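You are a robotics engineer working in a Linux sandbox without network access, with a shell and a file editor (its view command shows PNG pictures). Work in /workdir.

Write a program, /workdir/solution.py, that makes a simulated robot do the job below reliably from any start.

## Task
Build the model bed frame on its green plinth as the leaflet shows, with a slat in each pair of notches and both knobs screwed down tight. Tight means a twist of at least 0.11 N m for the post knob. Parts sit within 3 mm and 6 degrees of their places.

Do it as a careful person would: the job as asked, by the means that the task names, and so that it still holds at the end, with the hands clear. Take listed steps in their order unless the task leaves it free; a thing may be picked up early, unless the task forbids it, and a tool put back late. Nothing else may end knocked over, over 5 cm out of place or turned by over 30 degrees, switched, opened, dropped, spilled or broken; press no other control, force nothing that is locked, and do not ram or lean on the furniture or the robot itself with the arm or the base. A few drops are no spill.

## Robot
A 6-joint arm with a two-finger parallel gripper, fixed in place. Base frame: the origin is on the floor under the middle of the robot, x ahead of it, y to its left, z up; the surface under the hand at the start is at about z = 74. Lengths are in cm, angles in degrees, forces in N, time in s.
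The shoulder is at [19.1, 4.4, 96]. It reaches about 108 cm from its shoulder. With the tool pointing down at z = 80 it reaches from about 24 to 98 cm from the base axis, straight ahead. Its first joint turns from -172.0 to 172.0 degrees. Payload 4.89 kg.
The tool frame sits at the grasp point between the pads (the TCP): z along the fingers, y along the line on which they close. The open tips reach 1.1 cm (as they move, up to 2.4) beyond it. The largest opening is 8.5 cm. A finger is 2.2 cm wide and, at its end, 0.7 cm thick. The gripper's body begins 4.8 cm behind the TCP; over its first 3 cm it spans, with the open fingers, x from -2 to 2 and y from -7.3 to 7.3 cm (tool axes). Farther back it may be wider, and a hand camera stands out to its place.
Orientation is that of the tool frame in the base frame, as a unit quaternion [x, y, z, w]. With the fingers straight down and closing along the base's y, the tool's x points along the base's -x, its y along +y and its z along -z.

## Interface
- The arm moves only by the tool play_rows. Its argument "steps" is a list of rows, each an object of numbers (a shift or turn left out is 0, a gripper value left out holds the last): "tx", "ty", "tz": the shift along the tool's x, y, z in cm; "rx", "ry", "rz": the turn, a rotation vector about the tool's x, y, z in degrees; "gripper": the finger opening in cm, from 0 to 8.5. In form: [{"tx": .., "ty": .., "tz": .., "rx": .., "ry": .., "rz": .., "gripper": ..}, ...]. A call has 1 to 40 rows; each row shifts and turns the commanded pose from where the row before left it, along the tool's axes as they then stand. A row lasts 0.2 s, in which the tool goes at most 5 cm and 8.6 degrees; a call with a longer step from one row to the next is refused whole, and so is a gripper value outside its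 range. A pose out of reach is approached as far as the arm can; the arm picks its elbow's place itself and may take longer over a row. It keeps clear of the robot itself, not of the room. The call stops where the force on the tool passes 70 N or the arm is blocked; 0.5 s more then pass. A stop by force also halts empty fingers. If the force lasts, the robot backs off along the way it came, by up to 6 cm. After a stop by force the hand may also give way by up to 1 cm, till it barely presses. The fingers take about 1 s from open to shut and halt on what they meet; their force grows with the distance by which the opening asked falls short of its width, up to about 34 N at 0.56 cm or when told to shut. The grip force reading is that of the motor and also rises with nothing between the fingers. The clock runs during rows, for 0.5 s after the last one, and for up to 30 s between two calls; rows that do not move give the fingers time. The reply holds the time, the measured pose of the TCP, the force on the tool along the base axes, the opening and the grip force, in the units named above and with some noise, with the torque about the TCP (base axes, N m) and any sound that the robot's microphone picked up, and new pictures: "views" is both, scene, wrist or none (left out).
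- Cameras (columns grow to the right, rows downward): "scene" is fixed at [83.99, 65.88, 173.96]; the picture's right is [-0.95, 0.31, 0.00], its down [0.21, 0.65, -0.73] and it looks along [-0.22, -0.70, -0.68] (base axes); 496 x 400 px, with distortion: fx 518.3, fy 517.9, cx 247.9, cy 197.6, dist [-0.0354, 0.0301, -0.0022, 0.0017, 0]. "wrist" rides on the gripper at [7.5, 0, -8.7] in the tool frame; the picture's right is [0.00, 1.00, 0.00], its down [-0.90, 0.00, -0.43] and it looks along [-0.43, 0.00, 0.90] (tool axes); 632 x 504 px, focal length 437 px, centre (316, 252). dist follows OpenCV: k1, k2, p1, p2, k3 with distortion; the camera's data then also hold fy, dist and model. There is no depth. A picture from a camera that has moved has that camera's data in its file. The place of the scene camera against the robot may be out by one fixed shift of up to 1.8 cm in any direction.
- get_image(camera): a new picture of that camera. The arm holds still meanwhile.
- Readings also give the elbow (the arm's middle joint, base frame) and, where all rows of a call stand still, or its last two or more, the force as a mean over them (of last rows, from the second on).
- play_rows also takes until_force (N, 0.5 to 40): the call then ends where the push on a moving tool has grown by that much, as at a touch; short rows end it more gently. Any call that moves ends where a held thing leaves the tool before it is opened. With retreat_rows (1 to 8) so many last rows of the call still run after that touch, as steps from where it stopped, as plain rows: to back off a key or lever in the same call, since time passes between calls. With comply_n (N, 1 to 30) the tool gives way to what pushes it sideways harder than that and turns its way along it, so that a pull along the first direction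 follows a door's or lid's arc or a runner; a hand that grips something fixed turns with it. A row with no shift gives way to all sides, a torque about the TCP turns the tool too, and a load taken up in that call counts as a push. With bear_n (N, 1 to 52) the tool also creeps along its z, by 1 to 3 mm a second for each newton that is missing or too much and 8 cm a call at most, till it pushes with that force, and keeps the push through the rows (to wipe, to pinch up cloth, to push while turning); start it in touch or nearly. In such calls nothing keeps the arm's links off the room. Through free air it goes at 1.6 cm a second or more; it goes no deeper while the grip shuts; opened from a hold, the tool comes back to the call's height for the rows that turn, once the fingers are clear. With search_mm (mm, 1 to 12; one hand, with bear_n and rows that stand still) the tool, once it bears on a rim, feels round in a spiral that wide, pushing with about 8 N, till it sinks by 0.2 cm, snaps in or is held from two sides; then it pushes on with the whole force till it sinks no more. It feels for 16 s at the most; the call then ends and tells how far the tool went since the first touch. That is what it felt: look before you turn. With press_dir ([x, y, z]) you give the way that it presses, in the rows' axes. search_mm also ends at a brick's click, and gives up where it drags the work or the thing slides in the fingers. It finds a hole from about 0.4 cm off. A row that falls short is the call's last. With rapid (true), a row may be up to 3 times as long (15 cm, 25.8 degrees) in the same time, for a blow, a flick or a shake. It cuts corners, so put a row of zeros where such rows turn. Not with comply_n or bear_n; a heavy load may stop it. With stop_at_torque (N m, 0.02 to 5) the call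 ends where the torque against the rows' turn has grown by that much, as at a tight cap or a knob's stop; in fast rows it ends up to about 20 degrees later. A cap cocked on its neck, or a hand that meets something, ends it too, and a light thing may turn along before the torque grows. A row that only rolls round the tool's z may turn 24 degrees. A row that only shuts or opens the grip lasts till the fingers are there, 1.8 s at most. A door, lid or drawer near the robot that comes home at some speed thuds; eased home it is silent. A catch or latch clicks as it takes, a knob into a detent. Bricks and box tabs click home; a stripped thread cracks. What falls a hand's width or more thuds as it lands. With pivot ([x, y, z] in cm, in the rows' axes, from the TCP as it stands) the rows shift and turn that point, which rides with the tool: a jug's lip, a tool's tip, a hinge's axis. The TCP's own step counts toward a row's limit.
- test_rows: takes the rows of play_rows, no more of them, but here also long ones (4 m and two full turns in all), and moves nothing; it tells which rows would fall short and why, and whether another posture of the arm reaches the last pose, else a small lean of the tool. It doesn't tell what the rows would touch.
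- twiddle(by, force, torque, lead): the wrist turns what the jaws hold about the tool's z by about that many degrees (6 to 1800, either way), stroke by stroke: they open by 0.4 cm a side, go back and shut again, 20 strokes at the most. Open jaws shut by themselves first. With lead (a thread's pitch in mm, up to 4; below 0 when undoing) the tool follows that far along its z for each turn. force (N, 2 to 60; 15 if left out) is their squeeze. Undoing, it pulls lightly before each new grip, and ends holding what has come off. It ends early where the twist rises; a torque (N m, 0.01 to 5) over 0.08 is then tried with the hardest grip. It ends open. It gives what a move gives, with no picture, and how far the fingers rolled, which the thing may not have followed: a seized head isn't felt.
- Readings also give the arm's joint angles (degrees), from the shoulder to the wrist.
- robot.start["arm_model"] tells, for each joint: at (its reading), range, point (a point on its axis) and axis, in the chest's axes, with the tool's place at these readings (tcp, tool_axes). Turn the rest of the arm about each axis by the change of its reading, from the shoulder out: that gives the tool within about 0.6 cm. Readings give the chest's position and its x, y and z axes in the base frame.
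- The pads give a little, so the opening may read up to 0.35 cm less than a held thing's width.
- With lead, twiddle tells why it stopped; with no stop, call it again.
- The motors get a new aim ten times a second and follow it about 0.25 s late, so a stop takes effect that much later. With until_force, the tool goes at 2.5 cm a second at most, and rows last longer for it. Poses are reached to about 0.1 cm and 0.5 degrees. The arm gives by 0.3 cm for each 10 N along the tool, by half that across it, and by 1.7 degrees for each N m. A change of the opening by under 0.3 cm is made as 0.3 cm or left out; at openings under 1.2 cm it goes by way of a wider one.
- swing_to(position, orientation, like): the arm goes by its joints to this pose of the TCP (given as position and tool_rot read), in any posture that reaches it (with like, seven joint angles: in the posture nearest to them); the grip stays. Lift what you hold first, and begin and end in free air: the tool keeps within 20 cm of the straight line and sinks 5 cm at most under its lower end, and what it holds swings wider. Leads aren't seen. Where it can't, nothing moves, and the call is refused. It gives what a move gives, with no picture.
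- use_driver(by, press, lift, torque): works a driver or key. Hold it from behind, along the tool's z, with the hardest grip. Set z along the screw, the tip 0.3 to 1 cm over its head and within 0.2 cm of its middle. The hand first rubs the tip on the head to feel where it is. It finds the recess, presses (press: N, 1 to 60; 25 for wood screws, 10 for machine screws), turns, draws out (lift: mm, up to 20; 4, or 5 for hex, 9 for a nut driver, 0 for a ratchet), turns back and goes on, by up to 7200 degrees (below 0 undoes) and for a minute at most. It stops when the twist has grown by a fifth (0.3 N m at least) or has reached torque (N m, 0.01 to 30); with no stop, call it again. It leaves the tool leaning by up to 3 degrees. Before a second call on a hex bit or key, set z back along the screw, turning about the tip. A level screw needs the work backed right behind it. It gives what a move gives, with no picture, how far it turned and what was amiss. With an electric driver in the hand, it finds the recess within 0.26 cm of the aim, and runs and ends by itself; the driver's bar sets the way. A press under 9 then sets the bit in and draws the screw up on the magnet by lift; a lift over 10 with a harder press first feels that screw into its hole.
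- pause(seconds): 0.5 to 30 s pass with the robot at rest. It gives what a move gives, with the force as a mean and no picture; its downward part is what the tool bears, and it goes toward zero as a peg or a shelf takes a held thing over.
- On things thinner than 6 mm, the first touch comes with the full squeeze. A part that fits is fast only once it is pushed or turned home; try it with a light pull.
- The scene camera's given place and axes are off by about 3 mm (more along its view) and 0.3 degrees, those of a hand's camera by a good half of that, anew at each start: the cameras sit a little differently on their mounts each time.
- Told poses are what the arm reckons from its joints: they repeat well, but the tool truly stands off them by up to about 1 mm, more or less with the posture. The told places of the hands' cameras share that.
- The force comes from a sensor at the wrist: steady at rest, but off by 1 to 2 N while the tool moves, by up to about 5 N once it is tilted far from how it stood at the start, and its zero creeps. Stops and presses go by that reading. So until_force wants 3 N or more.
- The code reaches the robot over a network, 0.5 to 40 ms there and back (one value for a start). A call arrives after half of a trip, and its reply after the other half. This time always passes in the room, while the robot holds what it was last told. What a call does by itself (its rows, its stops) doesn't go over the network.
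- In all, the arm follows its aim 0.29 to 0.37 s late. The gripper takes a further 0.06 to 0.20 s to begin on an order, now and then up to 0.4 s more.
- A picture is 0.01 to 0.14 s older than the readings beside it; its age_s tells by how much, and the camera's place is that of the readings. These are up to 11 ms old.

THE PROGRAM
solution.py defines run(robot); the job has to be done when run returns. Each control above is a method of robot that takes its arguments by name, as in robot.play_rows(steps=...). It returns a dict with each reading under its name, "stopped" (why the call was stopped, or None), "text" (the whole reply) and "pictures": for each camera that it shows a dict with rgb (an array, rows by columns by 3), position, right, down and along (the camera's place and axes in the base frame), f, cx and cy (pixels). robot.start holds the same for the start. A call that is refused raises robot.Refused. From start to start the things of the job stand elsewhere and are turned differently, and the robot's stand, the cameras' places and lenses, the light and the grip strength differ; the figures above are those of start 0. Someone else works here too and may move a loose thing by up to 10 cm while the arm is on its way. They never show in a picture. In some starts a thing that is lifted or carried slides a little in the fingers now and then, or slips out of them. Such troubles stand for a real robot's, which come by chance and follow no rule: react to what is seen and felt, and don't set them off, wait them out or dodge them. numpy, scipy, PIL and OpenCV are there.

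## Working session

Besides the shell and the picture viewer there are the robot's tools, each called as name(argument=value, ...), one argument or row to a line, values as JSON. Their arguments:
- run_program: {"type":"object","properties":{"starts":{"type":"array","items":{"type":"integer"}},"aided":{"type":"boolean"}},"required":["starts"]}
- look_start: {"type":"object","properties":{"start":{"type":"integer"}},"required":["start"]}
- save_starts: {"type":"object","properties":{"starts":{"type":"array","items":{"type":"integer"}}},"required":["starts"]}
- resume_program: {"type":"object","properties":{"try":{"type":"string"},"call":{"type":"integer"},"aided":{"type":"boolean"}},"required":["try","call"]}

Start 0 reads:
time: 0.0
position: [34.08, -41.31, 108.33]
tool_rot: [0.0, 1.0, 0.0, 0.0]
wrist_force: [0.0, 0.0, 0.0]
ft_torque: [0.0, 0.0, 0.0]
grip_width: 8.52
finger_force: 0.1
joint angles: [-71.3, -0.8, 0.0, 99.6, 98.7, 90.0, -71.3]
elbow: [6.49, 0.82, 138.5]
chest position: [0.01, 0.0, 95.99]
chest axes: [[1.0, 0.0, 0.0], [0.0, 1.0, 0.0], [0.0, 0.0, 1.0]]
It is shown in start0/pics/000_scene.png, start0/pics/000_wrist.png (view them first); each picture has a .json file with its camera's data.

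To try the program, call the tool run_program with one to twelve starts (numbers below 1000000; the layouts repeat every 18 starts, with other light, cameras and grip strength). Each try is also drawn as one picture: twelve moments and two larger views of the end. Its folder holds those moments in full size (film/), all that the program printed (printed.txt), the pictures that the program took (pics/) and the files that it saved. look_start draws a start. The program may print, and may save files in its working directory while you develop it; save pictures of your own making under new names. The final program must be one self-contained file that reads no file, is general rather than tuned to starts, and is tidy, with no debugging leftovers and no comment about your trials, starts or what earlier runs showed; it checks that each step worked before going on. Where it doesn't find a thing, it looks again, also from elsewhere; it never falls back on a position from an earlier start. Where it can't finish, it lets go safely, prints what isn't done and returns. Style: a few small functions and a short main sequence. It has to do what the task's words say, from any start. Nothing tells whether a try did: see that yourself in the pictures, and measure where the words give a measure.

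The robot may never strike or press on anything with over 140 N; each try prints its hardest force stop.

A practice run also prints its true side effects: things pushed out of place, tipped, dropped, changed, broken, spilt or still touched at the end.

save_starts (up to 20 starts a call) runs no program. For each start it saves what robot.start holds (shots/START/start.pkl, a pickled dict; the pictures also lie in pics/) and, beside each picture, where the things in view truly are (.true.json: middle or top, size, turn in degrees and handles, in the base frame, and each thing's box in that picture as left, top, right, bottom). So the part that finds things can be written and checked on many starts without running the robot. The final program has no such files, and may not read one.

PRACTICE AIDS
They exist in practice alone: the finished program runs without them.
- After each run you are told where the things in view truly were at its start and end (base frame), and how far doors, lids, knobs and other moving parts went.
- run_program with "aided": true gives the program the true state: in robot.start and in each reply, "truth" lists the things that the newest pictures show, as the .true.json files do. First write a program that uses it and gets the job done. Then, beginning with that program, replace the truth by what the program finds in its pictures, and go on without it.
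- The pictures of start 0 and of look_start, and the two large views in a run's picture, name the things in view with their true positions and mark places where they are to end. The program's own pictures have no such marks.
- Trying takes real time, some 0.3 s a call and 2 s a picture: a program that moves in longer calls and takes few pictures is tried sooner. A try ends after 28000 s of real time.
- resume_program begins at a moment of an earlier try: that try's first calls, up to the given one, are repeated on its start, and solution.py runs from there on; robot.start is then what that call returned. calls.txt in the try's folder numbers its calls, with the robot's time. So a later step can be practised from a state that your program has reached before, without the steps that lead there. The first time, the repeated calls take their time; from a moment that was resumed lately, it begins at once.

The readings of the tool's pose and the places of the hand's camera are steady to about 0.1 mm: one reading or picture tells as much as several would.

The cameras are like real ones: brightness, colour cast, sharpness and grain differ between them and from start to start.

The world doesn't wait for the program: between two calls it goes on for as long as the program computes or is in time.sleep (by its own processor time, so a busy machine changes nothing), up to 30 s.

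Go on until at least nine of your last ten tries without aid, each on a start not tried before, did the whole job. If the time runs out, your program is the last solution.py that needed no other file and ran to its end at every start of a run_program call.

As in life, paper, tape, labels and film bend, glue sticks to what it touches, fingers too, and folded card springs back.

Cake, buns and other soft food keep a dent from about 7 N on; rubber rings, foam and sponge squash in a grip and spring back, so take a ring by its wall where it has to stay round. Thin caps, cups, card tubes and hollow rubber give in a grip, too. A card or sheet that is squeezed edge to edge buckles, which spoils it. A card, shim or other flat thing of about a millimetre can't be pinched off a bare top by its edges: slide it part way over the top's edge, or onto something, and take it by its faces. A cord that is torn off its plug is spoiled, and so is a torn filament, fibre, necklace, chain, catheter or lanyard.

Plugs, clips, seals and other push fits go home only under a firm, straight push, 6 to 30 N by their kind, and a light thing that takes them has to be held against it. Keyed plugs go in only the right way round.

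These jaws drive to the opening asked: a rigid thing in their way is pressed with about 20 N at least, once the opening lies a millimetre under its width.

```bash
cd /workdir; ls -laR . | head -50; cat start0/pics/*.json; nproc; free -g; python3 -c "import cv2, numpy, scipy, sys; print(cv2.__version__, numpy.__version__, scipy.__version__, sys.version)"
```

```text
.:
total 16
drwxr-xr-x  4 agent agent 4096 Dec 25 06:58 .
drwxr-xr-x 22 root  root  4096 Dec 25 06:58 ..
drwxr-xr-x  2 agent agent 4096 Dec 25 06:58 pics
drwxr-xr-x  3 agent agent 4096 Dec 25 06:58 start0

./pics:
total 8
drwxr-xr-x 2 agent agent 4096 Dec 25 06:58 .
drwxr-xr-x 4 agent agent 4096 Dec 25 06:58 ..

./start0:
total 12
drwxr-xr-x 3 agent agent 4096 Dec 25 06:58 .
drwxr-xr-x 4 agent agent 4096 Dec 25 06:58 ..
drwxr-xr-x 2 agent agent 4096 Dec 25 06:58 pics

./start0/pics:
total 704
drwxr-xr-x 2 agent agent   4096 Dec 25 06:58 .
drwxr-xr-x 3 agent agent   4096 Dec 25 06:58 ..
-rw-r--r-- 1 agent agent    275 Jan  1  1970 000_scene.json
-rw-r--r-- 1 agent agent 289007 Jan  1  1970 000_scene.png
-rw-r--r-- 1 agent agent    195 Jan  1  1970 000_wrist.json
-rw-r--r-- 1 agent agent 410705 Jan  1  1970 000_wrist.png
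{"position": [83.99, 65.88, 173.96], "right": [-0.9518, 0.3067, 0.0], "down": [0.2093, 0.6497, -0.7308], "along": [-0.2241, -0.6956, -0.6826], "f": 518.3, "cx": 247.9, "cy": 197.6, "fy": 517.9, "dist": [-0.0354, 0.0301, -0.0022, 0.0017, 0], "model": "radial", "age_s": 0.086}{"position": [26.44, -41.36, 117.1], "right": [-0.0005, 1.0, -0.0003], "down": [0.9022, 0.0006, 0.4313], "along": [0.4313, -0.0001, -0.9022], "f": 437.2, "cx": 316.0, "cy": 252.0, "age_s": 0.028}2
               total        used        free      shared  buff/cache   available
Mem:               3           0           3           0           0           3
Swap:              0           0           0
4.12.0 2.3.5 1.16.1 3.13.15 (main, Aug  5 2026, 12:25:43) [GCC 15.3.0]
```

View /workdir/start0/pics/000_scene.png

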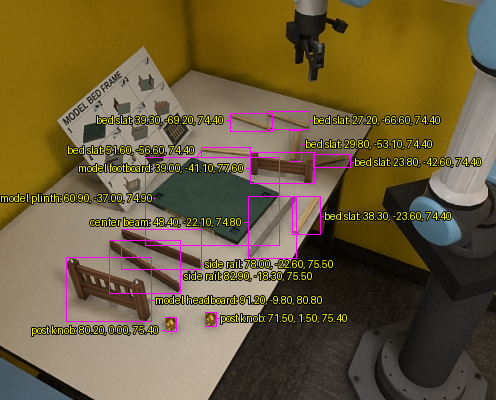

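View /workdir/start0/pics/000_wrist.png

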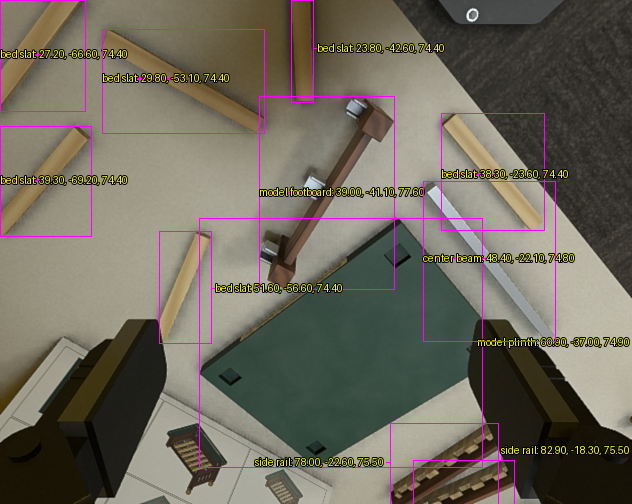

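save_starts(
  starts=[0,1,2,3,4,5,6,7,8,9,10,11,12,13,14,15,16,17],
)

```text
shots/0: start.pkl, pics/000_scene.true.json, pics/000_wrist.true.json
shots/1: start.pkl, pics/000_scene.true.json, pics/000_wrist.true.json
shots/2: start.pkl, pics/000_scene.true.json, pics/000_wrist.true.json
shots/3: start.pkl, pics/000_scene.true.json, pics/000_wrist.true.json
shots/4: start.pkl, pics/000_scene.true.json, pics/000_wrist.true.json
shots/5: start.pkl, pics/000_scene.true.json, pics/000_wrist.true.json
shots/6: start.pkl, pics/000_scene.true.json, pics/000_wrist.true.json
shots/7: start.pkl, pics/000_scene.true.json, pics/000_wrist.true.json
shots/8: start.pkl, pics/000_scene.true.json, pics/000_wrist.true.json
shots/9: start.pkl, pics/000_scene.true.json, pics/000_wrist.true.json
shots/10: start.pkl, pics/000_scene.true.json, pics/000_wrist.true.json
shots/11: start.pkl, pics/000_scene.true.json, pics/000_wrist.true.json
shots/12: start.pkl, pics/000_scene.true.json, pics/000_wrist.true.json
shots/13: start.pkl, pics/000_scene.true.json, pics/000_wrist.true.json
shots/14: start.pkl, pics/000_scene.true.json, pics/000_wrist.true.json
shots/15: start.pkl, pics/000_scene.true.json, pics/000_wrist.true.json
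shots/16: start.pkl, pics/000_scene.true.json, pics/000_wrist.true.json
shots/17: start.pkl, pics/000_scene.true.json, pics/000_wrist.true.json
```

look_start(
  start=1,
)

```text
time: 0.0
position: [40.13, -39.9, 101.48]
tool_rot: [-0.001, 1.0, -0.001, 0.0]
wrist_force: [0.0, 0.0, 0.0]
ft_torque: [0.0, 0.0, 0.0]
grip_width: 8.51
finger_force: 0.1
joint angles: [-64.2, 4.9, 0.0, 103.9, 108.9, 90.0, -64.3]
elbow: [8.2, -3.02, 138.31]
chest position: [-0.01, 0.02, 95.99]
chest axes: [[1.0, 0.0004, 0.0], [-0.0004, 1.0, 0.0], [0.0, 0.0, 1.0]]
pictures: runs/002_start1/pics/000_scene.png, runs/002_start1/pics/000_wrist.png
```

```bash
cd /workdir; ls -R shots/0 runs; cat shots/0/pics/000_scene.true.json; echo; cat shots/0/pics/000_wrist.true.json; echo; python3 -c "
import pickle
s=pickle.load(open('shots/0/start.pkl','rb'))
for k,v in s.items():
    if k!='pictures': print(k, v)
for c,p in s['pictures'].items():
    print(c, {k:(v if k!='rgb' else v.shape) for k,v in p.items()})
"
```

```text
runs:
002_start1

runs/002_start1:
pics

runs/002_start1/pics:
000_scene.json
000_scene.png
000_wrist.json
000_wrist.png

shots/0:
pics
start.pkl

shots/0/pics:
000_scene.json
000_scene.png
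000_scene.true.json
000_wrist.json
000_wrist.png
000_wrist.true.json
{"time_s": 0.0, "things": [{"name": "model plinth", "centre": [60.9, -37.0, 74.9], "size": [30.0, 21.6, 1.8], "yaw": -49.0, "tilt": 0, "foot_top_z": [74.0, 75.8], "box": [145, 157, 279, 245]}, {"name": "model headboard", "centre": [91.2, -9.8, 80.8], "size": [3.4, 18.0, 13.6], "yaw": -128.0, "tilt": 0, "foot_top_z": [74.0, 87.6], "box": [66, 257, 151, 321]}, {"name": "model footboard", "centre": [39.0, -41.1, 77.6], "size": [3.4, 18.0, 7.2], "yaw": -121.0, "tilt": 0, "foot_top_z": [74.0, 81.2], "box": [250, 152, 314, 183]}, {"name": "side rail", "centre": [78.0, -22.6, 75.5], "size": [22.8, 1.7, 3.0], "yaw": 137.0, "tilt": 0, "foot_top_z": [74.0, 77.0], "box": [121, 229, 201, 269]}, {"name": "side rail", "centre": [82.9, -18.3, 75.5], "size": [22.8, 1.7, 3.0], "yaw": 126.0, "tilt": 0, "foot_top_z": [74.0, 77.0], "box": [109, 240, 180, 293]}, {"name": "center beam", "centre": [48.4, -22.1, 74.8], "size": [24.0, 1.2, 1.6], "yaw": -139.0, "tilt": 0, "foot_top_z": [74.0, 75.6], "box": [248, 196, 296, 258]}, {"name": "bed slat", "centre": [23.8, -42.6, 74.4], "size": [1.6, 15.0, 0.9], "yaw": 92.0, "tilt": 0, "foot_top_z": [74.0, 74.9], "box": [313, 154, 350, 167]}, {"name": "bed slat", "centre": [27.2, -66.6, 74.4], "size": [1.6, 15.0, 0.9], "yaw": -138.0, "tilt": 0, "foot_top_z": [74.0, 74.9], "box": [267, 111, 309, 129]}, {"name": "bed slat", "centre": [38.3, -23.6, 74.4], "size": [1.6, 15.0, 0.9], "yaw": -45.0, "tilt": 0, "foot_top_z": [74.0, 74.9], "box": [292, 196, 320, 234]}, {"name": "bed slat", "centre": [51.6, -56.6, 74.4], "size": [1.6, 15.0, 0.9], "yaw": 63.0, "tilt": 0, "foot_top_z": [74.0, 74.9], "box": [201, 147, 250, 157]}, {"name": "bed slat", "centre": [39.3, -69.2, 74.4], "size": [1.6, 15.0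, 0.9], "yaw": -138.0, "tilt": 0, "foot_top_z": [74.0, 74.9], "box": [230, 113, 272, 131]}, {"name": "bed slat", "centre": [29.8, -53.1, 74.4], "size": [1.6, 15.0, 0.9], "yaw": -30.0, "tilt": 0, "foot_top_z": [74.0, 74.9], "box": [289, 130, 301, 161]}, {"name": "post knob", "centre": [71.5, 1.5, 75.4], "size": [2.5, 2.5, 2.9], "yaw": 132.0, "tilt": 0, "foot_top_z": [74.0, 76.9], "box": [205, 312, 216, 326]}, {"name": "post knob", "centre": [80.2, 0.0, 75.4], "size": [2.5, 2.5, 2.9], "yaw": -129.0, "tilt": 0, "foot_top_z": [74.0, 76.9], "box": [165, 317, 176, 331]}]}
{"time_s": 0.0, "things": [{"name": "model plinth", "centre": [60.9, -37.0, 74.9], "size": [30.0, 21.6, 1.8], "yaw": -49.0, "tilt": 0, "foot_top_z": [74.0, 75.8], "box": [199, 218, 482, 467]}, {"name": "model headboard", "centre": [91.2, -9.8, 80.8], "size": [3.4, 18.0, 13.6], "yaw": -128.0, "tilt": 0, "foot_top_z": [74.0, 87.6]}, {"name": "model footboard", "centre": [39.0, -41.1, 77.6], "size": [3.4, 18.0, 7.2], "yaw": -121.0, "tilt": 0, "foot_top_z": [74.0, 81.2], "box": [259, 96, 394, 289]}, {"name": "side rail", "centre": [78.0, -22.6, 75.5], "size": [22.8, 1.7, 3.0], "yaw": 137.0, "tilt": 0, "foot_top_z": [74.0, 77.0], "box": [390, 423, 498, 504]}, {"name": "side rail", "centre": [82.9, -18.3, 75.5], "size": [22.8, 1.7, 3.0], "yaw": 126.0, "tilt": 0, "foot_top_z": [74.0, 77.0], "box": [413, 460, 514, 504]}, {"name": "center beam", "centre": [48.4, -22.1, 74.8], "size": [24.0, 1.2, 1.6], "yaw": -139.0, "tilt": 0, "foot_top_z": [74.0, 75.6], "box": [423, 181, 555, 341]}, {"name": "bed slat", "centre": [23.8, -42.6, 74.4], "size": [1.6, 15.0, 0.9], "yaw": 92.0, "tilt": 0, "foot_top_z": [74.0, 74.9], "box": [291, 0, 313, 102]}, {"name": "bed slat", "centre": [27.2, -66.6, 74.4], "size": [1.6, 15.0, 0.9], "yaw":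 -138.0, "tilt": 0, "foot_top_z": [74.0, 74.9], "box": [0, 0, 85, 111]}, {"name": "bed slat", "centre": [38.3, -23.6, 74.4], "size": [1.6, 15.0, 0.9], "yaw": -45.0, "tilt": 0, "foot_top_z": [74.0, 74.9], "box": [441, 113, 544, 230]}, {"name": "bed slat", "centre": [51.6, -56.6, 74.4], "size": [1.6, 15.0, 0.9], "yaw": 63.0, "tilt": 0, "foot_top_z": [74.0, 74.9], "box": [159, 231, 211, 343]}, {"name": "bed slat", "centre": [39.3, -69.2, 74.4], "size": [1.6, 15.0, 0.9], "yaw": -138.0, "tilt": 0, "foot_top_z": [74.0, 74.9], "box": [0, 126, 91, 236]}, {"name": "bed slat", "centre": [29.8, -53.1, 74.4], "size": [1.6, 15.0, 0.9], "yaw": -30.0, "tilt": 0, "foot_top_z": [74.0, 74.9], "box": [102, 29, 264, 133]}, {"name": "post knob", "centre": [71.5, 1.5, 75.4], "size": [2.5, 2.5, 2.9], "yaw": 132.0, "tilt": 0, "foot_top_z": [74.0, 76.9]}, {"name": "post knob", "centre": [80.2, 0.0, 75.4], "size": [2.5, 2.5, 2.9], "yaw": -129.0, "tilt": 0, "foot_top_z": [74.0, 76.9]}]}
stopped None
text time: 0.0
position: [34.08, -41.31, 108.33]
tool_rot: [0.0, 1.0, 0.0, 0.0]
wrist_force: [0.0, 0.0, 0.0]
ft_torque: [0.0, 0.0, 0.0]
grip_width: 8.52
finger_force: 0.1
joint angles: [-71.3, -0.8, 0.0, 99.6, 98.7, 90.0, -71.3]
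elbow: [6.49, 0.82, 138.5]
chest position: [0.01, 0.0, 95.99]
chest axes: [[1.0, 0.0, 0.0], [0.0, 1.0, 0.0], [0.0, 0.0, 1.0]]
time 0.0
position [34.08, -41.31, 108.33]
tool_rot [0.0, 1.0, 0.0, 0.0]
wrist_force [0.0, 0.0, 0.0]
ft_torque [0.0, 0.0, 0.0]
grip_width 8.52
finger_force 0.1
joint angles [-71.3, -0.8, 0.0, 99.6, 98.7, 90.0, -71.3]
elbow [6.49, 0.82, 138.5]
chest position [0.01, 0.0, 95.99]
chest axes [[1.0, 0.0, 0.0], [0.0, 1.0, 0.0], [0.0, 0.0, 1.0]]
arm_model {'at': [-71.33, -0.85, 0.0, 99.58, 98.74, 90.01, -71.32], 'range': [[-170.0, 170.0], [-95.0, 112.0], [0.0, 0.0], [2.0, 164.0], [-66.0, 273.0], [-170.0, 170.0], [-175.0, 175.0]], 'point': [[6.0, 0.0, 0.0], [19.07, 4.42, 0.0], [19.07, 4.42, 0.0], [6.46, 0.82, 42.5], [18.86, -35.89, 36.54], [30.89, -31.82, 36.54], [34.09, -41.3, 26.54]], 'axis': [[0.0, 0.0, 1.0], [0.9474, 0.3201, 0.0], [0.0, 0.0, 0.0], [0.9474, 0.3201, 0.0], [-0.9474, -0.3201, 0.0], [-0.3201, 0.9474, -0.0001], [-0.0001, -0.0001, -1.0]], 'slides': [False, False, False, False, False, False, False], 'tcp': [34.09, -41.3, 12.34], 'tool_axes': [[-1.0, 0.0002, 0.0001], [0.0002, 1.0, -0.0001], [-0.0001, -0.0001, -1.0]]}
scene {'position': array([ 83.99,  65.88, 173.96]), 'right': array([-0.9518,  0.3067,  0.    ]), 'down': array([ 0.2093,  0.6497, -0.7308]), 'along': array([-0.2241, -0.6956, -0.6826]), 'f': 518.3, 'cx': 247.9, 'cy': 197.6, 'fy': 517.9, 'dist': array([-0.0354,  0.0301, -0.0022,  0.0017,  0.    ]), 'model': 'radial', 'age_s': 0.086, 'rgb': (400, 496, 3)}
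wrist {'position': array([ 26.44, -41.36, 117.1 ]), 'right': array([-5.e-04,  1.e+00, -3.e-04]), 'down': array([9.022e-01, 6.000e-04, 4.313e-01]), 'along': array([ 4.313e-01, -1.000e-04, -9.022e-01]), 'f': 437.2, 'cx': 316.0, 'cy': 252.0, 'age_s': 0.028, 'rgb': (504, 632, 3)}
```

View /workdir/runs/002_start1/pics/000_scene.png

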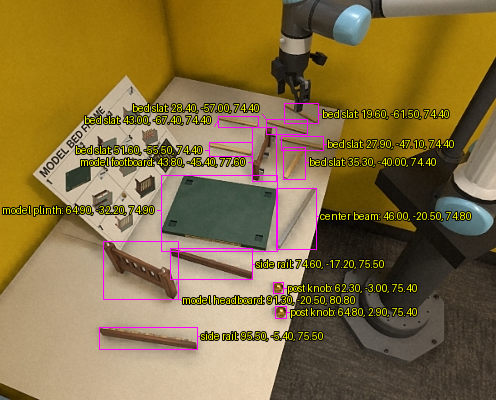

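View /workdir/runs/002_start1/pics/000_wrist.png

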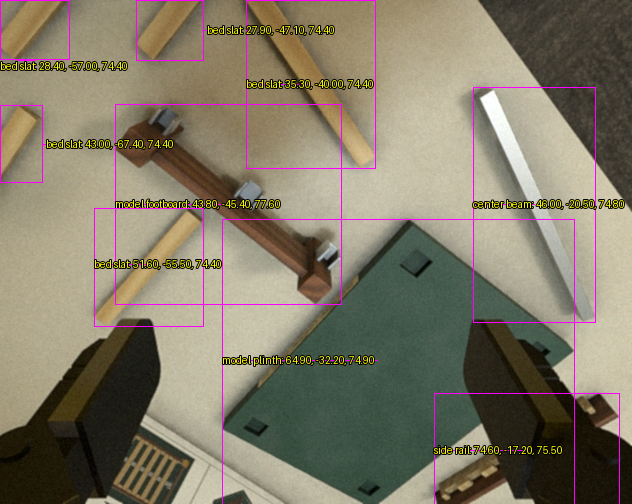

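```bash
cd /workdir; mkdir -p tmp; cat > tmp/mont.py <<'E'
import pickle, numpy as np, cv2, json
ims=[];w=[]
for i in range(18):
    s=pickle.load(open(f'shots/{i}/start.pkl','rb'))
    im=s['pictures']['scene']['rgb'].copy()
    cv2.putText(im,str(i),(5,25),0,1,(255,0,0),2)
    ims.append(im)
    t=json.load(open(f'shots/{i}/pics/000_scene.true.json'))['things']
    print(i,s['position'],s['pictures']['scene']['position'],s['pictures']['wrist']['f'], s['joint angles'])
    for x in t: print('   ',x['name'],x['centre'],x['size'],x['yaw'],x['tilt'],{k:v for k,v in x.items() if k not in('name','centre','size','yaw','tilt','foot_top_z','box')} or '', '' if 'box' in x else 'NOBOX')
for k in range(2):
    m=np.vstack([np.hstack(ims[k*9+r*3:k*9+r*3+3]) for r in range(3)])
    cv2.imwrite(f'tmp/m{k}.png',m[...,::-1])
E
python3 tmp/mont.py
```

```text
0 [34.08, -41.31, 108.33] [ 83.99  65.88 173.96] 437.2 [-71.3, -0.8, 0.0, 99.6, 98.7, 90.0, -71.3]
    model plinth [60.9, -37.0, 74.9] [30.0, 21.6, 1.8] -49.0 0  
    model headboard [91.2, -9.8, 80.8] [3.4, 18.0, 13.6] -128.0 0  
    model footboard [39.0, -41.1, 77.6] [3.4, 18.0, 7.2] -121.0 0  
    side rail [78.0, -22.6, 75.5] [22.8, 1.7, 3.0] 137.0 0  
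    side rail [82.9, -18.3, 75.5] [22.8, 1.7, 3.0] 126.0 0  
    center beam [48.4, -22.1, 74.8] [24.0, 1.2, 1.6] -139.0 0  
    bed slat [23.8, -42.6, 74.4] [1.6, 15.0, 0.9] 92.0 0  
    bed slat [27.2, -66.6, 74.4] [1.6, 15.0, 0.9] -138.0 0  
    bed slat [38.3, -23.6, 74.4] [1.6, 15.0, 0.9] -45.0 0  
    bed slat [51.6, -56.6, 74.4] [1.6, 15.0, 0.9] 63.0 0  
    bed slat [39.3, -69.2, 74.4] [1.6, 15.0, 0.9] -138.0 0  
    bed slat [29.8, -53.1, 74.4] [1.6, 15.0, 0.9] -30.0 0  
    post knob [71.5, 1.5, 75.4] [2.5, 2.5, 2.9] 132.0 0  
    post knob [80.2, 0.0, 75.4] [2.5, 2.5, 2.9] -129.0 0  
1 [40.13, -39.9, 101.48] [ 88.52  31.24 164.  ] 437.2 [-64.2, 4.9, 0.0, 103.9, 108.9, 90.0, -64.3]
    model plinth [64.9, -32.2, 74.9] [30.0, 21.6, 1.8] 142.0 0  
    model headboard [91.3, -20.5, 80.8] [3.4, 18.0, 13.6] -142.0 0  
    model footboard [43.8, -45.4, 77.6] [3.4, 18.0, 7.2] 138.0 0  
    side rail [74.6, -17.2, 75.5] [22.8, 1.7, 3.0] 136.0 0  
    side rail [95.5, -5.4, 75.5] [22.8, 1.7, 3.0] 146.0 0  
    center beam [46.0, -20.5, 74.8] [24.0, 1.2, 1.6] -147.0 0  
    bed slat [35.3, -40.0, 74.4] [1.6, 15.0, 0.9] 126.0 0  
    bed slat [27.9, -47.1, 74.4] [1.6, 15.0, 0.9] 45.0 0  
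    bed slat [28.4, -57.0, 74.4] [1.6, 15.0, 0.9] -140.0 0  
    bed slat [43.0, -67.4, 74.4] [1.6, 15.0, 0.9] 46.0 0  
    bed slat [51.6, -55.5, 74.4] [1.6, 15.0, 0.9] 47.0 0  
    bed slat [19.6, -61.5, 74.4] [1.6, 15.0, 0.9] -158.0 0  
    post knob [64.8, 2.9, 75.4] [2.5, 2.5, 2.9] -154.0 0  
    post knob [62.3, -3.0, 75.4] [2.5, 2.5, 2.9] -154.0 0  
2 [28.61, -39.68, 98.89] [ 91.87  30.23 142.6 ] 437.2 [-77.4, -3.3, 0.0, 116.3, 113.0, 90.0, -77.4]
    model plinth [71.3, -44.3, 74.9] [30.0, 21.6, 1.8] 139.0 0  
    model headboard [100.2, -27.3, 80.8] [3.4, 18.0, 13.6] -134.0 0  
    model footboard [49.9, -54.0, 77.6] [3.4, 18.0, 7.2] -113.0 0  
    side rail [81.0, -31.2, 75.5] [22.8, 1.7, 3.0] 130.0 0  
    side rail [87.6, -30.2, 75.5] [22.8, 1.7, 3.0] 138.0 0  
    center beam [62.2, -23.1, 74.8] [24.0, 1.2, 1.6] -136.0 0  
    bed slat [41.2, -58.5, 74.4] [1.6, 15.0, 0.9] -129.0 0  
    bed slat [28.2, -73.5, 74.4] [1.6, 15.0, 0.9] -138.0 0  
    bed slat [30.5, -66.2, 74.4] [1.6, 15.0, 0.9] -110.0 0  
    bed slat [67.7, -72.8, 74.4] [1.6, 15.0, 0.9] 51.0 0  
    bed slat [53.5, -75.9, 74.4] [1.6, 15.0, 0.9] -108.0 0  
    bed slat [37.4, -60.9, 74.4] [1.6, 15.0, 0.9] -136.0 0  
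    post knob [91.5, -15.8, 75.4] [2.5, 2.5, 2.9] -1.0 0  
    post knob [88.2, -5.4, 75.4] [2.5, 2.5, 2.9] -119.0 0  
3 [30.75, -41.12, 101.59] [ 69.14  53.03 136.66] 437.2 [-75.2, -1.3, 0.0, 110.2, 108.9, 89.9, -75.3]
    model plinth [66.1, -34.0, 74.9] [30.0, 21.6, 1.8] -136.0 0  
    model headboard [93.6, -4.2, 80.8] [3.4, 18.0, 13.6] 10.0 0  
    model footboard [51.8, -47.2, 77.6] [3.4, 18.0, 7.2] 45.0 0  
    side rail [77.4, -16.8, 75.5] [22.8, 1.7, 3.0] 141.0 0  
    side rail [79.5, -10.0, 75.5] [22.8, 1.7, 3.0] -41.0 0  
    center beam [52.1, -21.7, 74.8] [24.0, 1.2, 1.6] -133.0 0  
    bed slat [41.9, -46.3, 74.4] [1.6, 15.0, 0.9] 38.0 0  
    bed slat [55.8, -24.1, 74.4] [1.6, 15.0, 0.9] 142.0 0  
    bed slat [31.6, -48.9, 74.4] [1.6, 15.0, 0.9] -124.0 0  
    bed slat [60.1, -61.5, 74.4] [1.6, 15.0, 0.9] 145.0 0  
    bed slat [50.3, -75.7, 74.4] [1.6, 15.0, 0.9] 72.0 0  
    bed slat [44.8, -64.9, 74.4] [1.6, 15.0, 0.9] 120.0 0  
    post knob [89.8, -20.4, 75.4] [2.5, 2.5, 2.9] -130.0 0  
    post knob [80.0, 3.6, 75.4] [2.5, 2.5, 2.9] -89.0 0  
4 [26.16, -46.28, 104.79] [ 72.41  57.42 140.57] 437.2 [-81.9, 0.8, 0.0, 103.2, 104.0, 90.0, -81.9]
    model plinth [62.6, -29.9, 74.9] [30.0, 21.6, 1.8] -128.0 0  
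    model headboard [99.3, -13.3, 80.8] [3.4, 18.0, 13.6] -94.0 0  
    model footboard [46.7, -51.5, 77.6] [3.4, 18.0, 7.2] 100.0 0  
    side rail [75.7, -15.6, 75.5] [22.8, 1.7, 3.0] 134.0 0  
    side rail [83.4, -14.2, 75.5] [22.8, 1.7, 3.0] -40.0 0  
    center beam [41.4, -28.5, 74.8] [24.0, 1.2, 1.6] -133.0 0  
    bed slat [29.8, -45.2, 74.4] [1.6, 15.0, 0.9] 55.0 0  
    bed slat [45.8, -66.5, 74.4] [1.6, 15.0, 0.9] -130.0 0  
    bed slat [26.9, -49.8, 74.4] [1.6, 15.0, 0.9] -131.0 0  
    bed slat [37.6, -69.9, 74.4] [1.6, 15.0, 0.9] -111.0 0  
    bed slat [54.7, -60.0, 74.4] [1.6, 15.0, 0.9] -52.0 0  
    bed slat [19.2, -56.3, 74.4] [1.6, 15.0, 0.9] 70.0 0  
    post knob [83.1, -2.5, 75.4] [2.5, 2.5, 2.9] 148.0 0  
    post knob [75.1, -0.9, 75.4] [2.5, 2.5, 2.9] -125.0 0  
5 [59.7, -9.56, 108.66] [ 82.13  16.94 163.08] 437.2 [-24.4, 5.5, 0.0, 92.5, 98.0, 90.0, -24.4]
    model plinth [65.0, -45.6, 74.9] [30.0, 21.6, 1.8] -125.0 0  
    model headboard [98.5, -18.2, 80.8] [3.4, 18.0, 13.6] -134.0 0  
    model footboard [52.4, -70.2, 77.6] [3.4, 18.0, 7.2] -140.0 0  
    side rail [80.1, -12.3, 75.5] [22.8, 1.7, 3.0] -127.0 0  
    side rail [83.9, -34.4, 75.5] [22.8, 1.7, 3.0] 128.0 0  
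    center beam [53.3, -35.3, 74.8] [24.0, 1.2, 1.6] -135.0 0  
    bed slat [38.0, -58.3, 74.4] [1.6, 15.0, 0.9] -130.0 0  
    bed slat [30.4, -64.0, 74.4] [1.6, 15.0, 0.9] -118.0 0  
    bed slat [22.2, -74.8, 74.4] [1.6, 15.0, 0.9] 48.0 0  
    bed slat [69.3, -68.0, 74.4] [1.6, 15.0, 0.9] -30.0 0  
    bed slat [36.0, -78.8, 74.4] [1.6, 15.0, 0.9] -139.0 0  
    bed slat [64.5, -86.8, 74.4] [1.6, 15.0, 0.9] 168.0 0  
    post knob [83.5, -18.9, 75.4] [2.5, 2.5, 2.9] -53.0 0  
    post knob [63.3, -21.9, 75.4] [2.5, 2.5, 2.9] -56.0 0  
6 [49.02, -7.63, 102.59] [114.41  65.11 157.79] 437.2 [-27.8, -8.2, 0.0, 115.0, 107.2, 90.2, -28.2]
    model plinth [65.4, -35.9, 74.9] [30.0, 21.6, 1.8] 133.0 0  
    model headboard [98.1, -14.2, 80.8] [3.4, 18.0, 13.6] -172.0 0  
    model footboard [50.3, -55.0, 77.6] [3.4, 18.0, 7.2] 28.0 0  
    side rail [77.0, -24.3, 75.5] [22.8, 1.7, 3.0] 140.0 0  
    side rail [81.1, -19.9, 75.5] [22.8, 1.7, 3.0] 142.0 0  
    center beam [46.8, -26.2, 74.8] [24.0, 1.2, 1.6] 56.0 0  
    bed slat [34.6, -50.5, 74.4] [1.6, 15.0, 0.9] -136.0 0  
    bed slat [35.5, -60.4, 74.4] [1.6, 15.0, 0.9] -137.0 0  
    bed slat [24.4, -72.1, 74.4] [1.6, 15.0, 0.9] 74.0 0  
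    bed slat [56.0, -77.2, 74.4] [1.6, 15.0, 0.9] 105.0 0  
    bed slat [29.8, -61.9, 74.4] [1.6, 15.0, 0.9] 47.0 0  
    bed slat [44.0, -68.1, 74.4] [1.6, 15.0, 0.9] -47.0 0  
    post knob [71.5, -6.1, 75.4] [2.5, 2.5, 2.9] 40.0 0  
    post knob [64.8, -12.0, 75.4] [2.5, 2.5, 2.9] 151.0 0  
7 [41.07, -34.13, 106.56] [ 70.26  51.93 143.14] 437.2 [-60.1, -1.8, 0.0, 103.2, 101.3, 90.0, -60.1]
    model plinth [68.7, -41.6, 74.9] [30.0, 21.6, 1.8] 137.0 0  
    model headboard [88.2, -1.8, 80.8] [3.4, 18.0, 13.6] 79.0 0  
    model footboard [58.2, -55.6, 77.6] [3.4, 18.0, 7.2] 41.0 0  
    side rail [81.1, -23.1, 75.5] [22.8, 1.7, 3.0] 134.0 0  
    side rail [93.7, -26.4, 75.5] [22.8, 1.7, 3.0] 119.0 0  
    center beam [75.2, -26.3, 74.8] [24.0, 1.2, 1.6] -44.0 0  
    bed slat [52.5, -26.2, 74.4] [1.6, 15.0, 0.9] 139.0 0  
    bed slat [28.1, -62.4, 74.4] [1.6, 15.0, 0.9] -139.0 0  
    bed slat [38.6, -53.0, 74.4] [1.6, 15.0, 0.9] -123.0 0  
    bed slat [53.3, -58.5, 74.4] [1.6, 15.0, 0.9] 51.0 0  
    bed slat [53.7, -65.4, 74.4] [1.6, 15.0, 0.9] -138.0 0  
    bed slat [54.3, -82.3, 74.4] [1.6, 15.0, 0.9] -146.0 0  
    post knob [77.2, -12.9, 75.4] [2.5, 2.5, 2.9] -164.0 0  
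    post knob [69.1, -9.2, 75.4] [2.5, 2.5, 2.9] -69.0 0  
8 [48.21, -28.29, 106.01] [ 66.28  47.92 159.36] 437.2 [-49.1, 0.9, 0.0, 101.3, 102.2, 90.0, -49.1]
    model plinth [69.2, -24.5, 74.9] [30.0, 21.6, 1.8] -47.0 0  
    model headboard [95.3, -12.9, 80.8] [3.4, 18.0, 13.6] -143.0 0  
    model footboard [59.9, -42.4, 77.6] [3.4, 18.0, 7.2] 15.0 0  
    side rail [97.0, -1.2, 75.5] [22.8, 1.7, 3.0] -35.0 0  
    side rail [84.7, -15.8, 75.5] [22.8, 1.7, 3.0] 131.0 0  
    center beam [51.7, -15.1, 74.8] [24.0, 1.2, 1.6] -136.0 0  
    bed slat [33.8, -35.1, 74.4] [1.6, 15.0, 0.9] 102.0 0  
    bed slat [20.5, -51.7, 74.4] [1.6, 15.0, 0.9] 120.0 0  
    bed slat [32.3, -62.8, 74.4] [1.6, 15.0, 0.9] 19.0 0  
    bed slat [54.7, -52.6, 74.4] [1.6, 15.0, 0.9] -139.0 0  
    bed slat [40.3, -49.3, 74.4] [1.6, 15.0, 0.9] -147.0 0  
    bed slat [45.9, -65.5, 74.4] [1.6, 15.0, 0.9] -134.0 0  
    post knob [79.1, -2.5, 75.4] [2.5, 2.5, 2.9] 118.0 0  
    post knob [51.2, -10.3, 75.4] [2.5, 2.5, 2.9] -32.0 0  
9 [56.39, 11.34, 102.89] [107.17  83.52 169.91] 437.2 [-2.4, 3.2, 0.0, 103.6, 106.7, 90.0, -2.3]
    model plinth [66.7, -30.6, 74.9] [30.0, 21.6, 1.8] 42.0 0  
    model headboard [92.6, -7.5, 80.8] [3.4, 18.0, 13.6] -132.0 0  
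    model footboard [54.0, -49.5, 77.6] [3.4, 18.0, 7.2] 48.0 0  
    side rail [101.5, 2.6, 75.5] [22.8, 1.7, 3.0] 94.0 0  
    side rail [85.8, -16.5, 75.5] [22.8, 1.7, 3.0] -47.0 0  
    center beam [61.4, -11.4, 74.8] [24.0, 1.2, 1.6] -142.0 0  
    bed slat [39.3, -39.3, 74.4] [1.6, 15.0, 0.9] -167.0 0  
    bed slat [34.0, -59.8, 74.4] [1.6, 15.0, 0.9] 49.0 0  
    bed slat [36.1, -52.9, 74.4] [1.6, 15.0, 0.9] -120.0 0  
    bed slat [72.8, -46.4, 74.4] [1.6, 15.0, 0.9] -56.0 0  
    bed slat [46.5, -76.3, 74.4] [1.6, 15.0, 0.9] -140.0 0  
    bed slat [56.6, -61.1, 74.4] [1.6, 15.0, 0.9] -137.0 0  
    post knob [73.8, -2.5, 75.4] [2.5, 2.5, 2.9] -114.0 0  
    post knob [79.1, -0.4, 75.4] [2.5, 2.5, 2.9] 52.0 0  
10 [56.6, -5.88, 101.54] [ 78.87  61.66 143.03] 437.2 [-21.9, 2.8, 0.0, 106.1, 108.8, 90.0, -21.9]
    model plinth [71.0, -24.2, 74.9] [30.0, 21.6, 1.8] -36.0 0  
    model headboard [95.2, 10.5, 80.8] [3.4, 18.0, 13.6] -53.0 0  
    model footboard [61.9, -43.5, 77.6] [3.4, 18.0, 7.2] 59.0 0  
    side rail [78.3, -3.9, 75.5] [22.8, 1.7, 3.0] 135.0 0  
    side rail [100.3, -10.1, 75.5] [22.8, 1.7, 3.0] 121.0 0  
    center beam [50.4, -12.4, 74.8] [24.0, 1.2, 1.6] -139.0 0  
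    bed slat [49.3, -29.6, 74.4] [1.6, 15.0, 0.9] -146.0 0  
    bed slat [52.2, -57.7, 74.4] [1.6, 15.0, 0.9] -124.0 0  
    bed slat [40.3, -31.9, 74.4] [1.6, 15.0, 0.9] -107.0 0  
    bed slat [55.5, -46.9, 74.4] [1.6, 15.0, 0.9] -138.0 0  
    bed slat [62.4, -59.5, 74.4] [1.6, 15.0, 0.9] -135.0 0  
    bed slat [35.7, -45.4, 74.4] [1.6, 15.0, 0.9] 74.0 0  
    post knob [81.5, 5.7, 75.4] [2.5, 2.5, 2.9] -171.0 0  
    post knob [105.8, -2.4, 75.4] [2.5, 2.5, 2.9] 35.0 0  
11 [58.59, 5.26, 100.13] [ 76.85  76.54 161.51] 437.2 [-9.0, 6.0, 0.0, 104.8, 110.8, 90.1, -9.0]
    model plinth [60.7, -34.8, 74.9] [30.0, 21.6, 1.8] -136.0 0  
    model headboard [77.3, -2.5, 80.8] [3.4, 18.0, 13.6] -146.0 0  
    model footboard [34.8, -41.4, 77.6] [3.4, 18.0, 7.2] 53.0 0  
    side rail [75.3, -21.6, 75.5] [22.8, 1.7, 3.0] 130.0 0  
    side rail [79.0, -14.9, 75.5] [22.8, 1.7, 3.0] 128.0 0  
    center beam [47.9, -20.6, 74.8] [24.0, 1.2, 1.6] -141.0 0  
    bed slat [23.6, -63.2, 74.4] [1.6, 15.0, 0.9] -132.0 0  
    bed slat [17.0, -45.6, 74.4] [1.6, 15.0, 0.9] -50.0 0  
    bed slat [33.6, -55.0, 74.4] [1.6, 15.0, 0.9] 45.0 0  
    bed slat [49.3, -62.9, 74.4] [1.6, 15.0, 0.9] 134.0 0  
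    bed slat [32.6, -63.7, 74.4] [1.6, 15.0, 0.9] 52.0 0  
    post knob [91.5, -6.0, 75.4] [2.5, 2.5, 2.9] -97.0 0  
    post knob [64.3, -6.3, 75.4] [2.5, 2.5, 2.9] 118.0 0  
12 [21.85, -39.75, 101.25] [122.33  52.8  158.11] 437.2 [-86.5, -8.8, 0.0, 117.5, 108.7, 90.0, -86.5]
    model plinth [65.2, -41.1, 74.9] [30.0, 21.6, 1.8] -141.0 0  
    model headboard [90.0, -18.2, 80.8] [3.4, 18.0, 13.6] -135.0 0  
    model footboard [45.7, -51.2, 77.6] [3.4, 18.0, 7.2] 47.0 0  
    side rail [81.0, -26.6, 75.5] [22.8, 1.7, 3.0] 134.0 0  
    side rail [83.0, -21.2, 75.5] [22.8, 1.7, 3.0] 130.0 0  
    center beam [55.9, -25.9, 74.8] [24.0, 1.2, 1.6] -141.0 0  
    bed slat [39.7, -53.4, 74.4] [1.6, 15.0, 0.9] -128.0 0  
    bed slat [35.3, -59.2, 74.4] [1.6, 15.0, 0.9] -151.0 0  
    bed slat [25.0, -64.7, 74.4] [1.6, 15.0, 0.9] -126.0 0  
    bed slat [59.6, -75.4, 74.4] [1.6, 15.0, 0.9] -133.0 0  
    bed slat [48.1, -76.4, 74.4] [1.6, 15.0, 0.9] 80.0 0  
    bed slat [66.8, -64.4, 74.4] [1.6, 15.0, 0.9] 122.0 0  
    post knob [100.6, -17.5, 75.4] [2.5, 2.5, 2.9] 125.0 0  
    post knob [67.1, -9.7, 75.4] [2.5, 2.5, 2.9] -146.0 0  
13 [26.02, -52.46, 99.98] [ 90.38  29.13 165.43] 437.2 [-82.9, 10.6, 0.0, 99.7, 110.3, 90.0, -82.9]
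    model plinth [69.0, -29.3, 74.9] [30.0, 21.6, 1.8] -135.0 0  
    model headboard [97.6, -11.9, 80.8] [3.4, 18.0, 13.6] 41.0 0  
    model footboard [53.4, -45.3, 77.6] [3.4, 18.0, 7.2] 47.0 0  
    side rail [79.8, -14.8, 75.5] [22.8, 1.7, 3.0] 134.0 0  
    side rail [80.5, -7.5, 75.5] [22.8, 1.7, 3.0] 130.0 0  
    center beam [47.2, -27.3, 74.8] [24.0, 1.2, 1.6] -143.0 0  
    bed slat [38.4, -42.7, 74.4] [1.6, 15.0, 0.9] -145.0 0  
    bed slat [21.5, -50.3, 74.4] [1.6, 15.0, 0.9] -76.0 0  
    bed slat [34.1, -55.6, 74.4] [1.6, 15.0, 0.9] -41.0 0  
    bed slat [72.6, -49.2, 74.4] [1.6, 15.0, 0.9] 150.0 0  
    bed slat [44.3, -52.2, 74.4] [1.6, 15.0, 0.9] -49.0 0  
    bed slat [47.8, -62.8, 74.4] [1.6, 15.0, 0.9] -43.0 0  
    post knob [105.8, -22.6, 75.4] [2.5, 2.5, 2.9] -168.0 0  
    post knob [84.8, 13.6, 75.4] [2.5, 2.5, 2.9] -81.0 0  
14 [31.42, -38.85, 99.38] [ 74.01  24.77 161.37] 437.2 [-73.6, -2.4, 0.0, 114.7, 112.3, 90.0, -73.6]
    model plinth [68.7, -42.6, 74.9] [30.0, 21.6, 1.8] -147.0 0  
    model headboard [88.7, -6.4, 80.8] [3.4, 18.0, 13.6] -129.0 0  
    model footboard [52.5, -59.4, 77.6] [3.4, 18.0, 7.2] 52.0 0  
    side rail [80.6, -24.9, 75.5] [22.8, 1.7, 3.0] 131.0 0  
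    side rail [81.5, -13.5, 75.5] [22.8, 1.7, 3.0] 143.0 0  
    center beam [49.1, -33.8, 74.8] [24.0, 1.2, 1.6] -154.0 0  
    bed slat [37.4, -53.6, 74.4] [1.6, 15.0, 0.9] -132.0 0  
    bed slat [32.4, -55.8, 74.4] [1.6, 15.0, 0.9] -126.0 0  
    bed slat [23.1, -62.2, 74.4] [1.6, 15.0, 0.9] 3.0 0  
    bed slat [50.7, -67.1, 74.4] [1.6, 15.0, 0.9] -139.0 0  
    bed slat [45.7, -68.1, 74.4] [1.6, 15.0, 0.9] -134.0 0  
    bed slat [42.9, -71.5, 74.4] [1.6, 15.0, 0.9] -140.0 0  
    post knob [66.1, -10.9, 75.4] [2.5, 2.5, 2.9] 137.0 0  
    post knob [65.4, -18.2, 75.4] [2.5, 2.5, 2.9] -47.0 0  
15 [55.67, 6.57, 101.42] [ 82.07  52.56 187.75] 437.2 [-8.0, 1.7, 0.0, 107.5, 109.1, 90.0, -8.0]
    model plinth [72.4, -40.1, 74.9] [30.0, 21.6, 1.8] -149.0 0  
    model headboard [95.5, -16.4, 80.8] [3.4, 18.0, 13.6] -130.0 0  
    model footboard [57.4, -61.9, 77.6] [3.4, 18.0, 7.2] -119.0 0  
    side rail [85.4, -21.9, 75.5] [22.8, 1.7, 3.0] 135.0 0  
    side rail [94.0, -3.2, 75.5] [22.8, 1.7, 3.0] 141.0 0  
    center beam [62.5, -17.6, 74.8] [24.0, 1.2, 1.6] 30.0 0  
    bed slat [39.8, -48.2, 74.4] [1.6, 15.0, 0.9] -137.0 0  
    bed slat [35.5, -73.0, 74.4] [1.6, 15.0, 0.9] -67.0 0  
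    bed slat [46.8, -32.9, 74.4] [1.6, 15.0, 0.9] 158.0 0  
    bed slat [32.3, -56.1, 74.4] [1.6, 15.0, 0.9] 23.0 0  
    bed slat [48.4, -64.1, 74.4] [1.6, 15.0, 0.9] -141.0 0  
    bed slat [46.4, -69.2, 74.4] [1.6, 15.0, 0.9] -134.0 0  
    post knob [92.1, -22.5, 75.4] [2.5, 2.5, 2.9] -98.0 0  
    post knob [79.7, -2.6, 75.4] [2.5, 2.5, 2.9] 73.0 0  
16 [30.01, -41.9, 105.5] [ 63.65  67.89 165.72] 437.2 [-76.3, -2.4, 0.0, 105.3, 102.9, 90.0, -76.3]
    model plinth [72.5, -32.9, 74.9] [30.0, 21.6, 1.8] -135.0 0  
    model headboard [109.4, -19.9, 80.8] [3.4, 18.0, 13.6] 57.0 0  
    model footboard [68.7, -66.0, 77.6] [3.4, 18.0, 7.2] 37.0 0  
    side rail [91.8, -21.6, 75.5] [22.8, 1.7, 3.0] 132.0 0  
    side rail [97.2, -18.4, 75.5] [22.8, 1.7, 3.0] 135.0 0  
    center beam [56.4, -24.1, 74.8] [24.0, 1.2, 1.6] 35.0 0  
    bed slat [57.2, -51.2, 74.4] [1.6, 15.0, 0.9] -110.0 0  
    bed slat [40.5, -47.5, 74.4] [1.6, 15.0, 0.9] -121.0 0  
    bed slat [29.0, -56.0, 74.4] [1.6, 15.0, 0.9] -118.0 0  
    bed slat [73.6, -53.7, 74.4] [1.6, 15.0, 0.9] 139.0 0  
    bed slat [42.8, -70.8, 74.4] [1.6, 15.0, 0.9] -53.0 0  
    bed slat [56.7, -65.8, 74.4] [1.6, 15.0, 0.9] -149.0 0  
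    post knob [76.0, -3.2, 75.4] [2.5, 2.5, 2.9] 71.0 0  
    post knob [83.4, 2.3, 75.4] [2.5, 2.5, 2.9] 164.0 0  
17 [58.44, -15.81, 101.31] [ 89.37  19.62 168.99] 437.2 [-30.9, 8.1, 0.0, 100.6, 108.7, 90.0, -31.0]
    model plinth [69.7, -40.1, 74.9] [30.0, 21.6, 1.8] -134.0 0  
    model headboard [96.3, -33.9, 80.8] [3.4, 18.0, 13.6] 45.0 0  
    model footboard [55.9, -55.5, 77.6] [3.4, 18.0, 7.2] 44.0 0  
    side rail [104.1, -16.5, 75.5] [22.8, 1.7, 3.0] -11.0 0  
    side rail [82.8, -48.3, 75.5] [22.8, 1.7, 3.0] 45.0 0  
    center beam [49.2, -39.6, 74.8] [24.0, 1.2, 1.6] -134.0 0  
    bed slat [35.2, -64.0, 74.4] [1.6, 15.0, 0.9] -155.0 0  
    bed slat [41.8, -57.1, 74.4] [1.6, 15.0, 0.9] -117.0 0  
    bed slat [53.4, -30.7, 74.4] [1.6, 15.0, 0.9] 134.0 0  
    bed slat [60.6, -68.2, 74.4] [1.6, 15.0, 0.9] -131.0 0  
    bed slat [55.5, -71.4, 74.4] [1.6, 15.0, 0.9] -153.0 0  
    bed slat [43.9, -82.5, 74.4] [1.6, 15.0, 0.9] 110.0 0  
    post knob [88.7, -23.2, 75.4] [2.5, 2.5, 2.9] -152.0 0  
    post knob [82.2, -16.0, 75.4] [2.5, 2.5, 2.9] -136.0 0  
```

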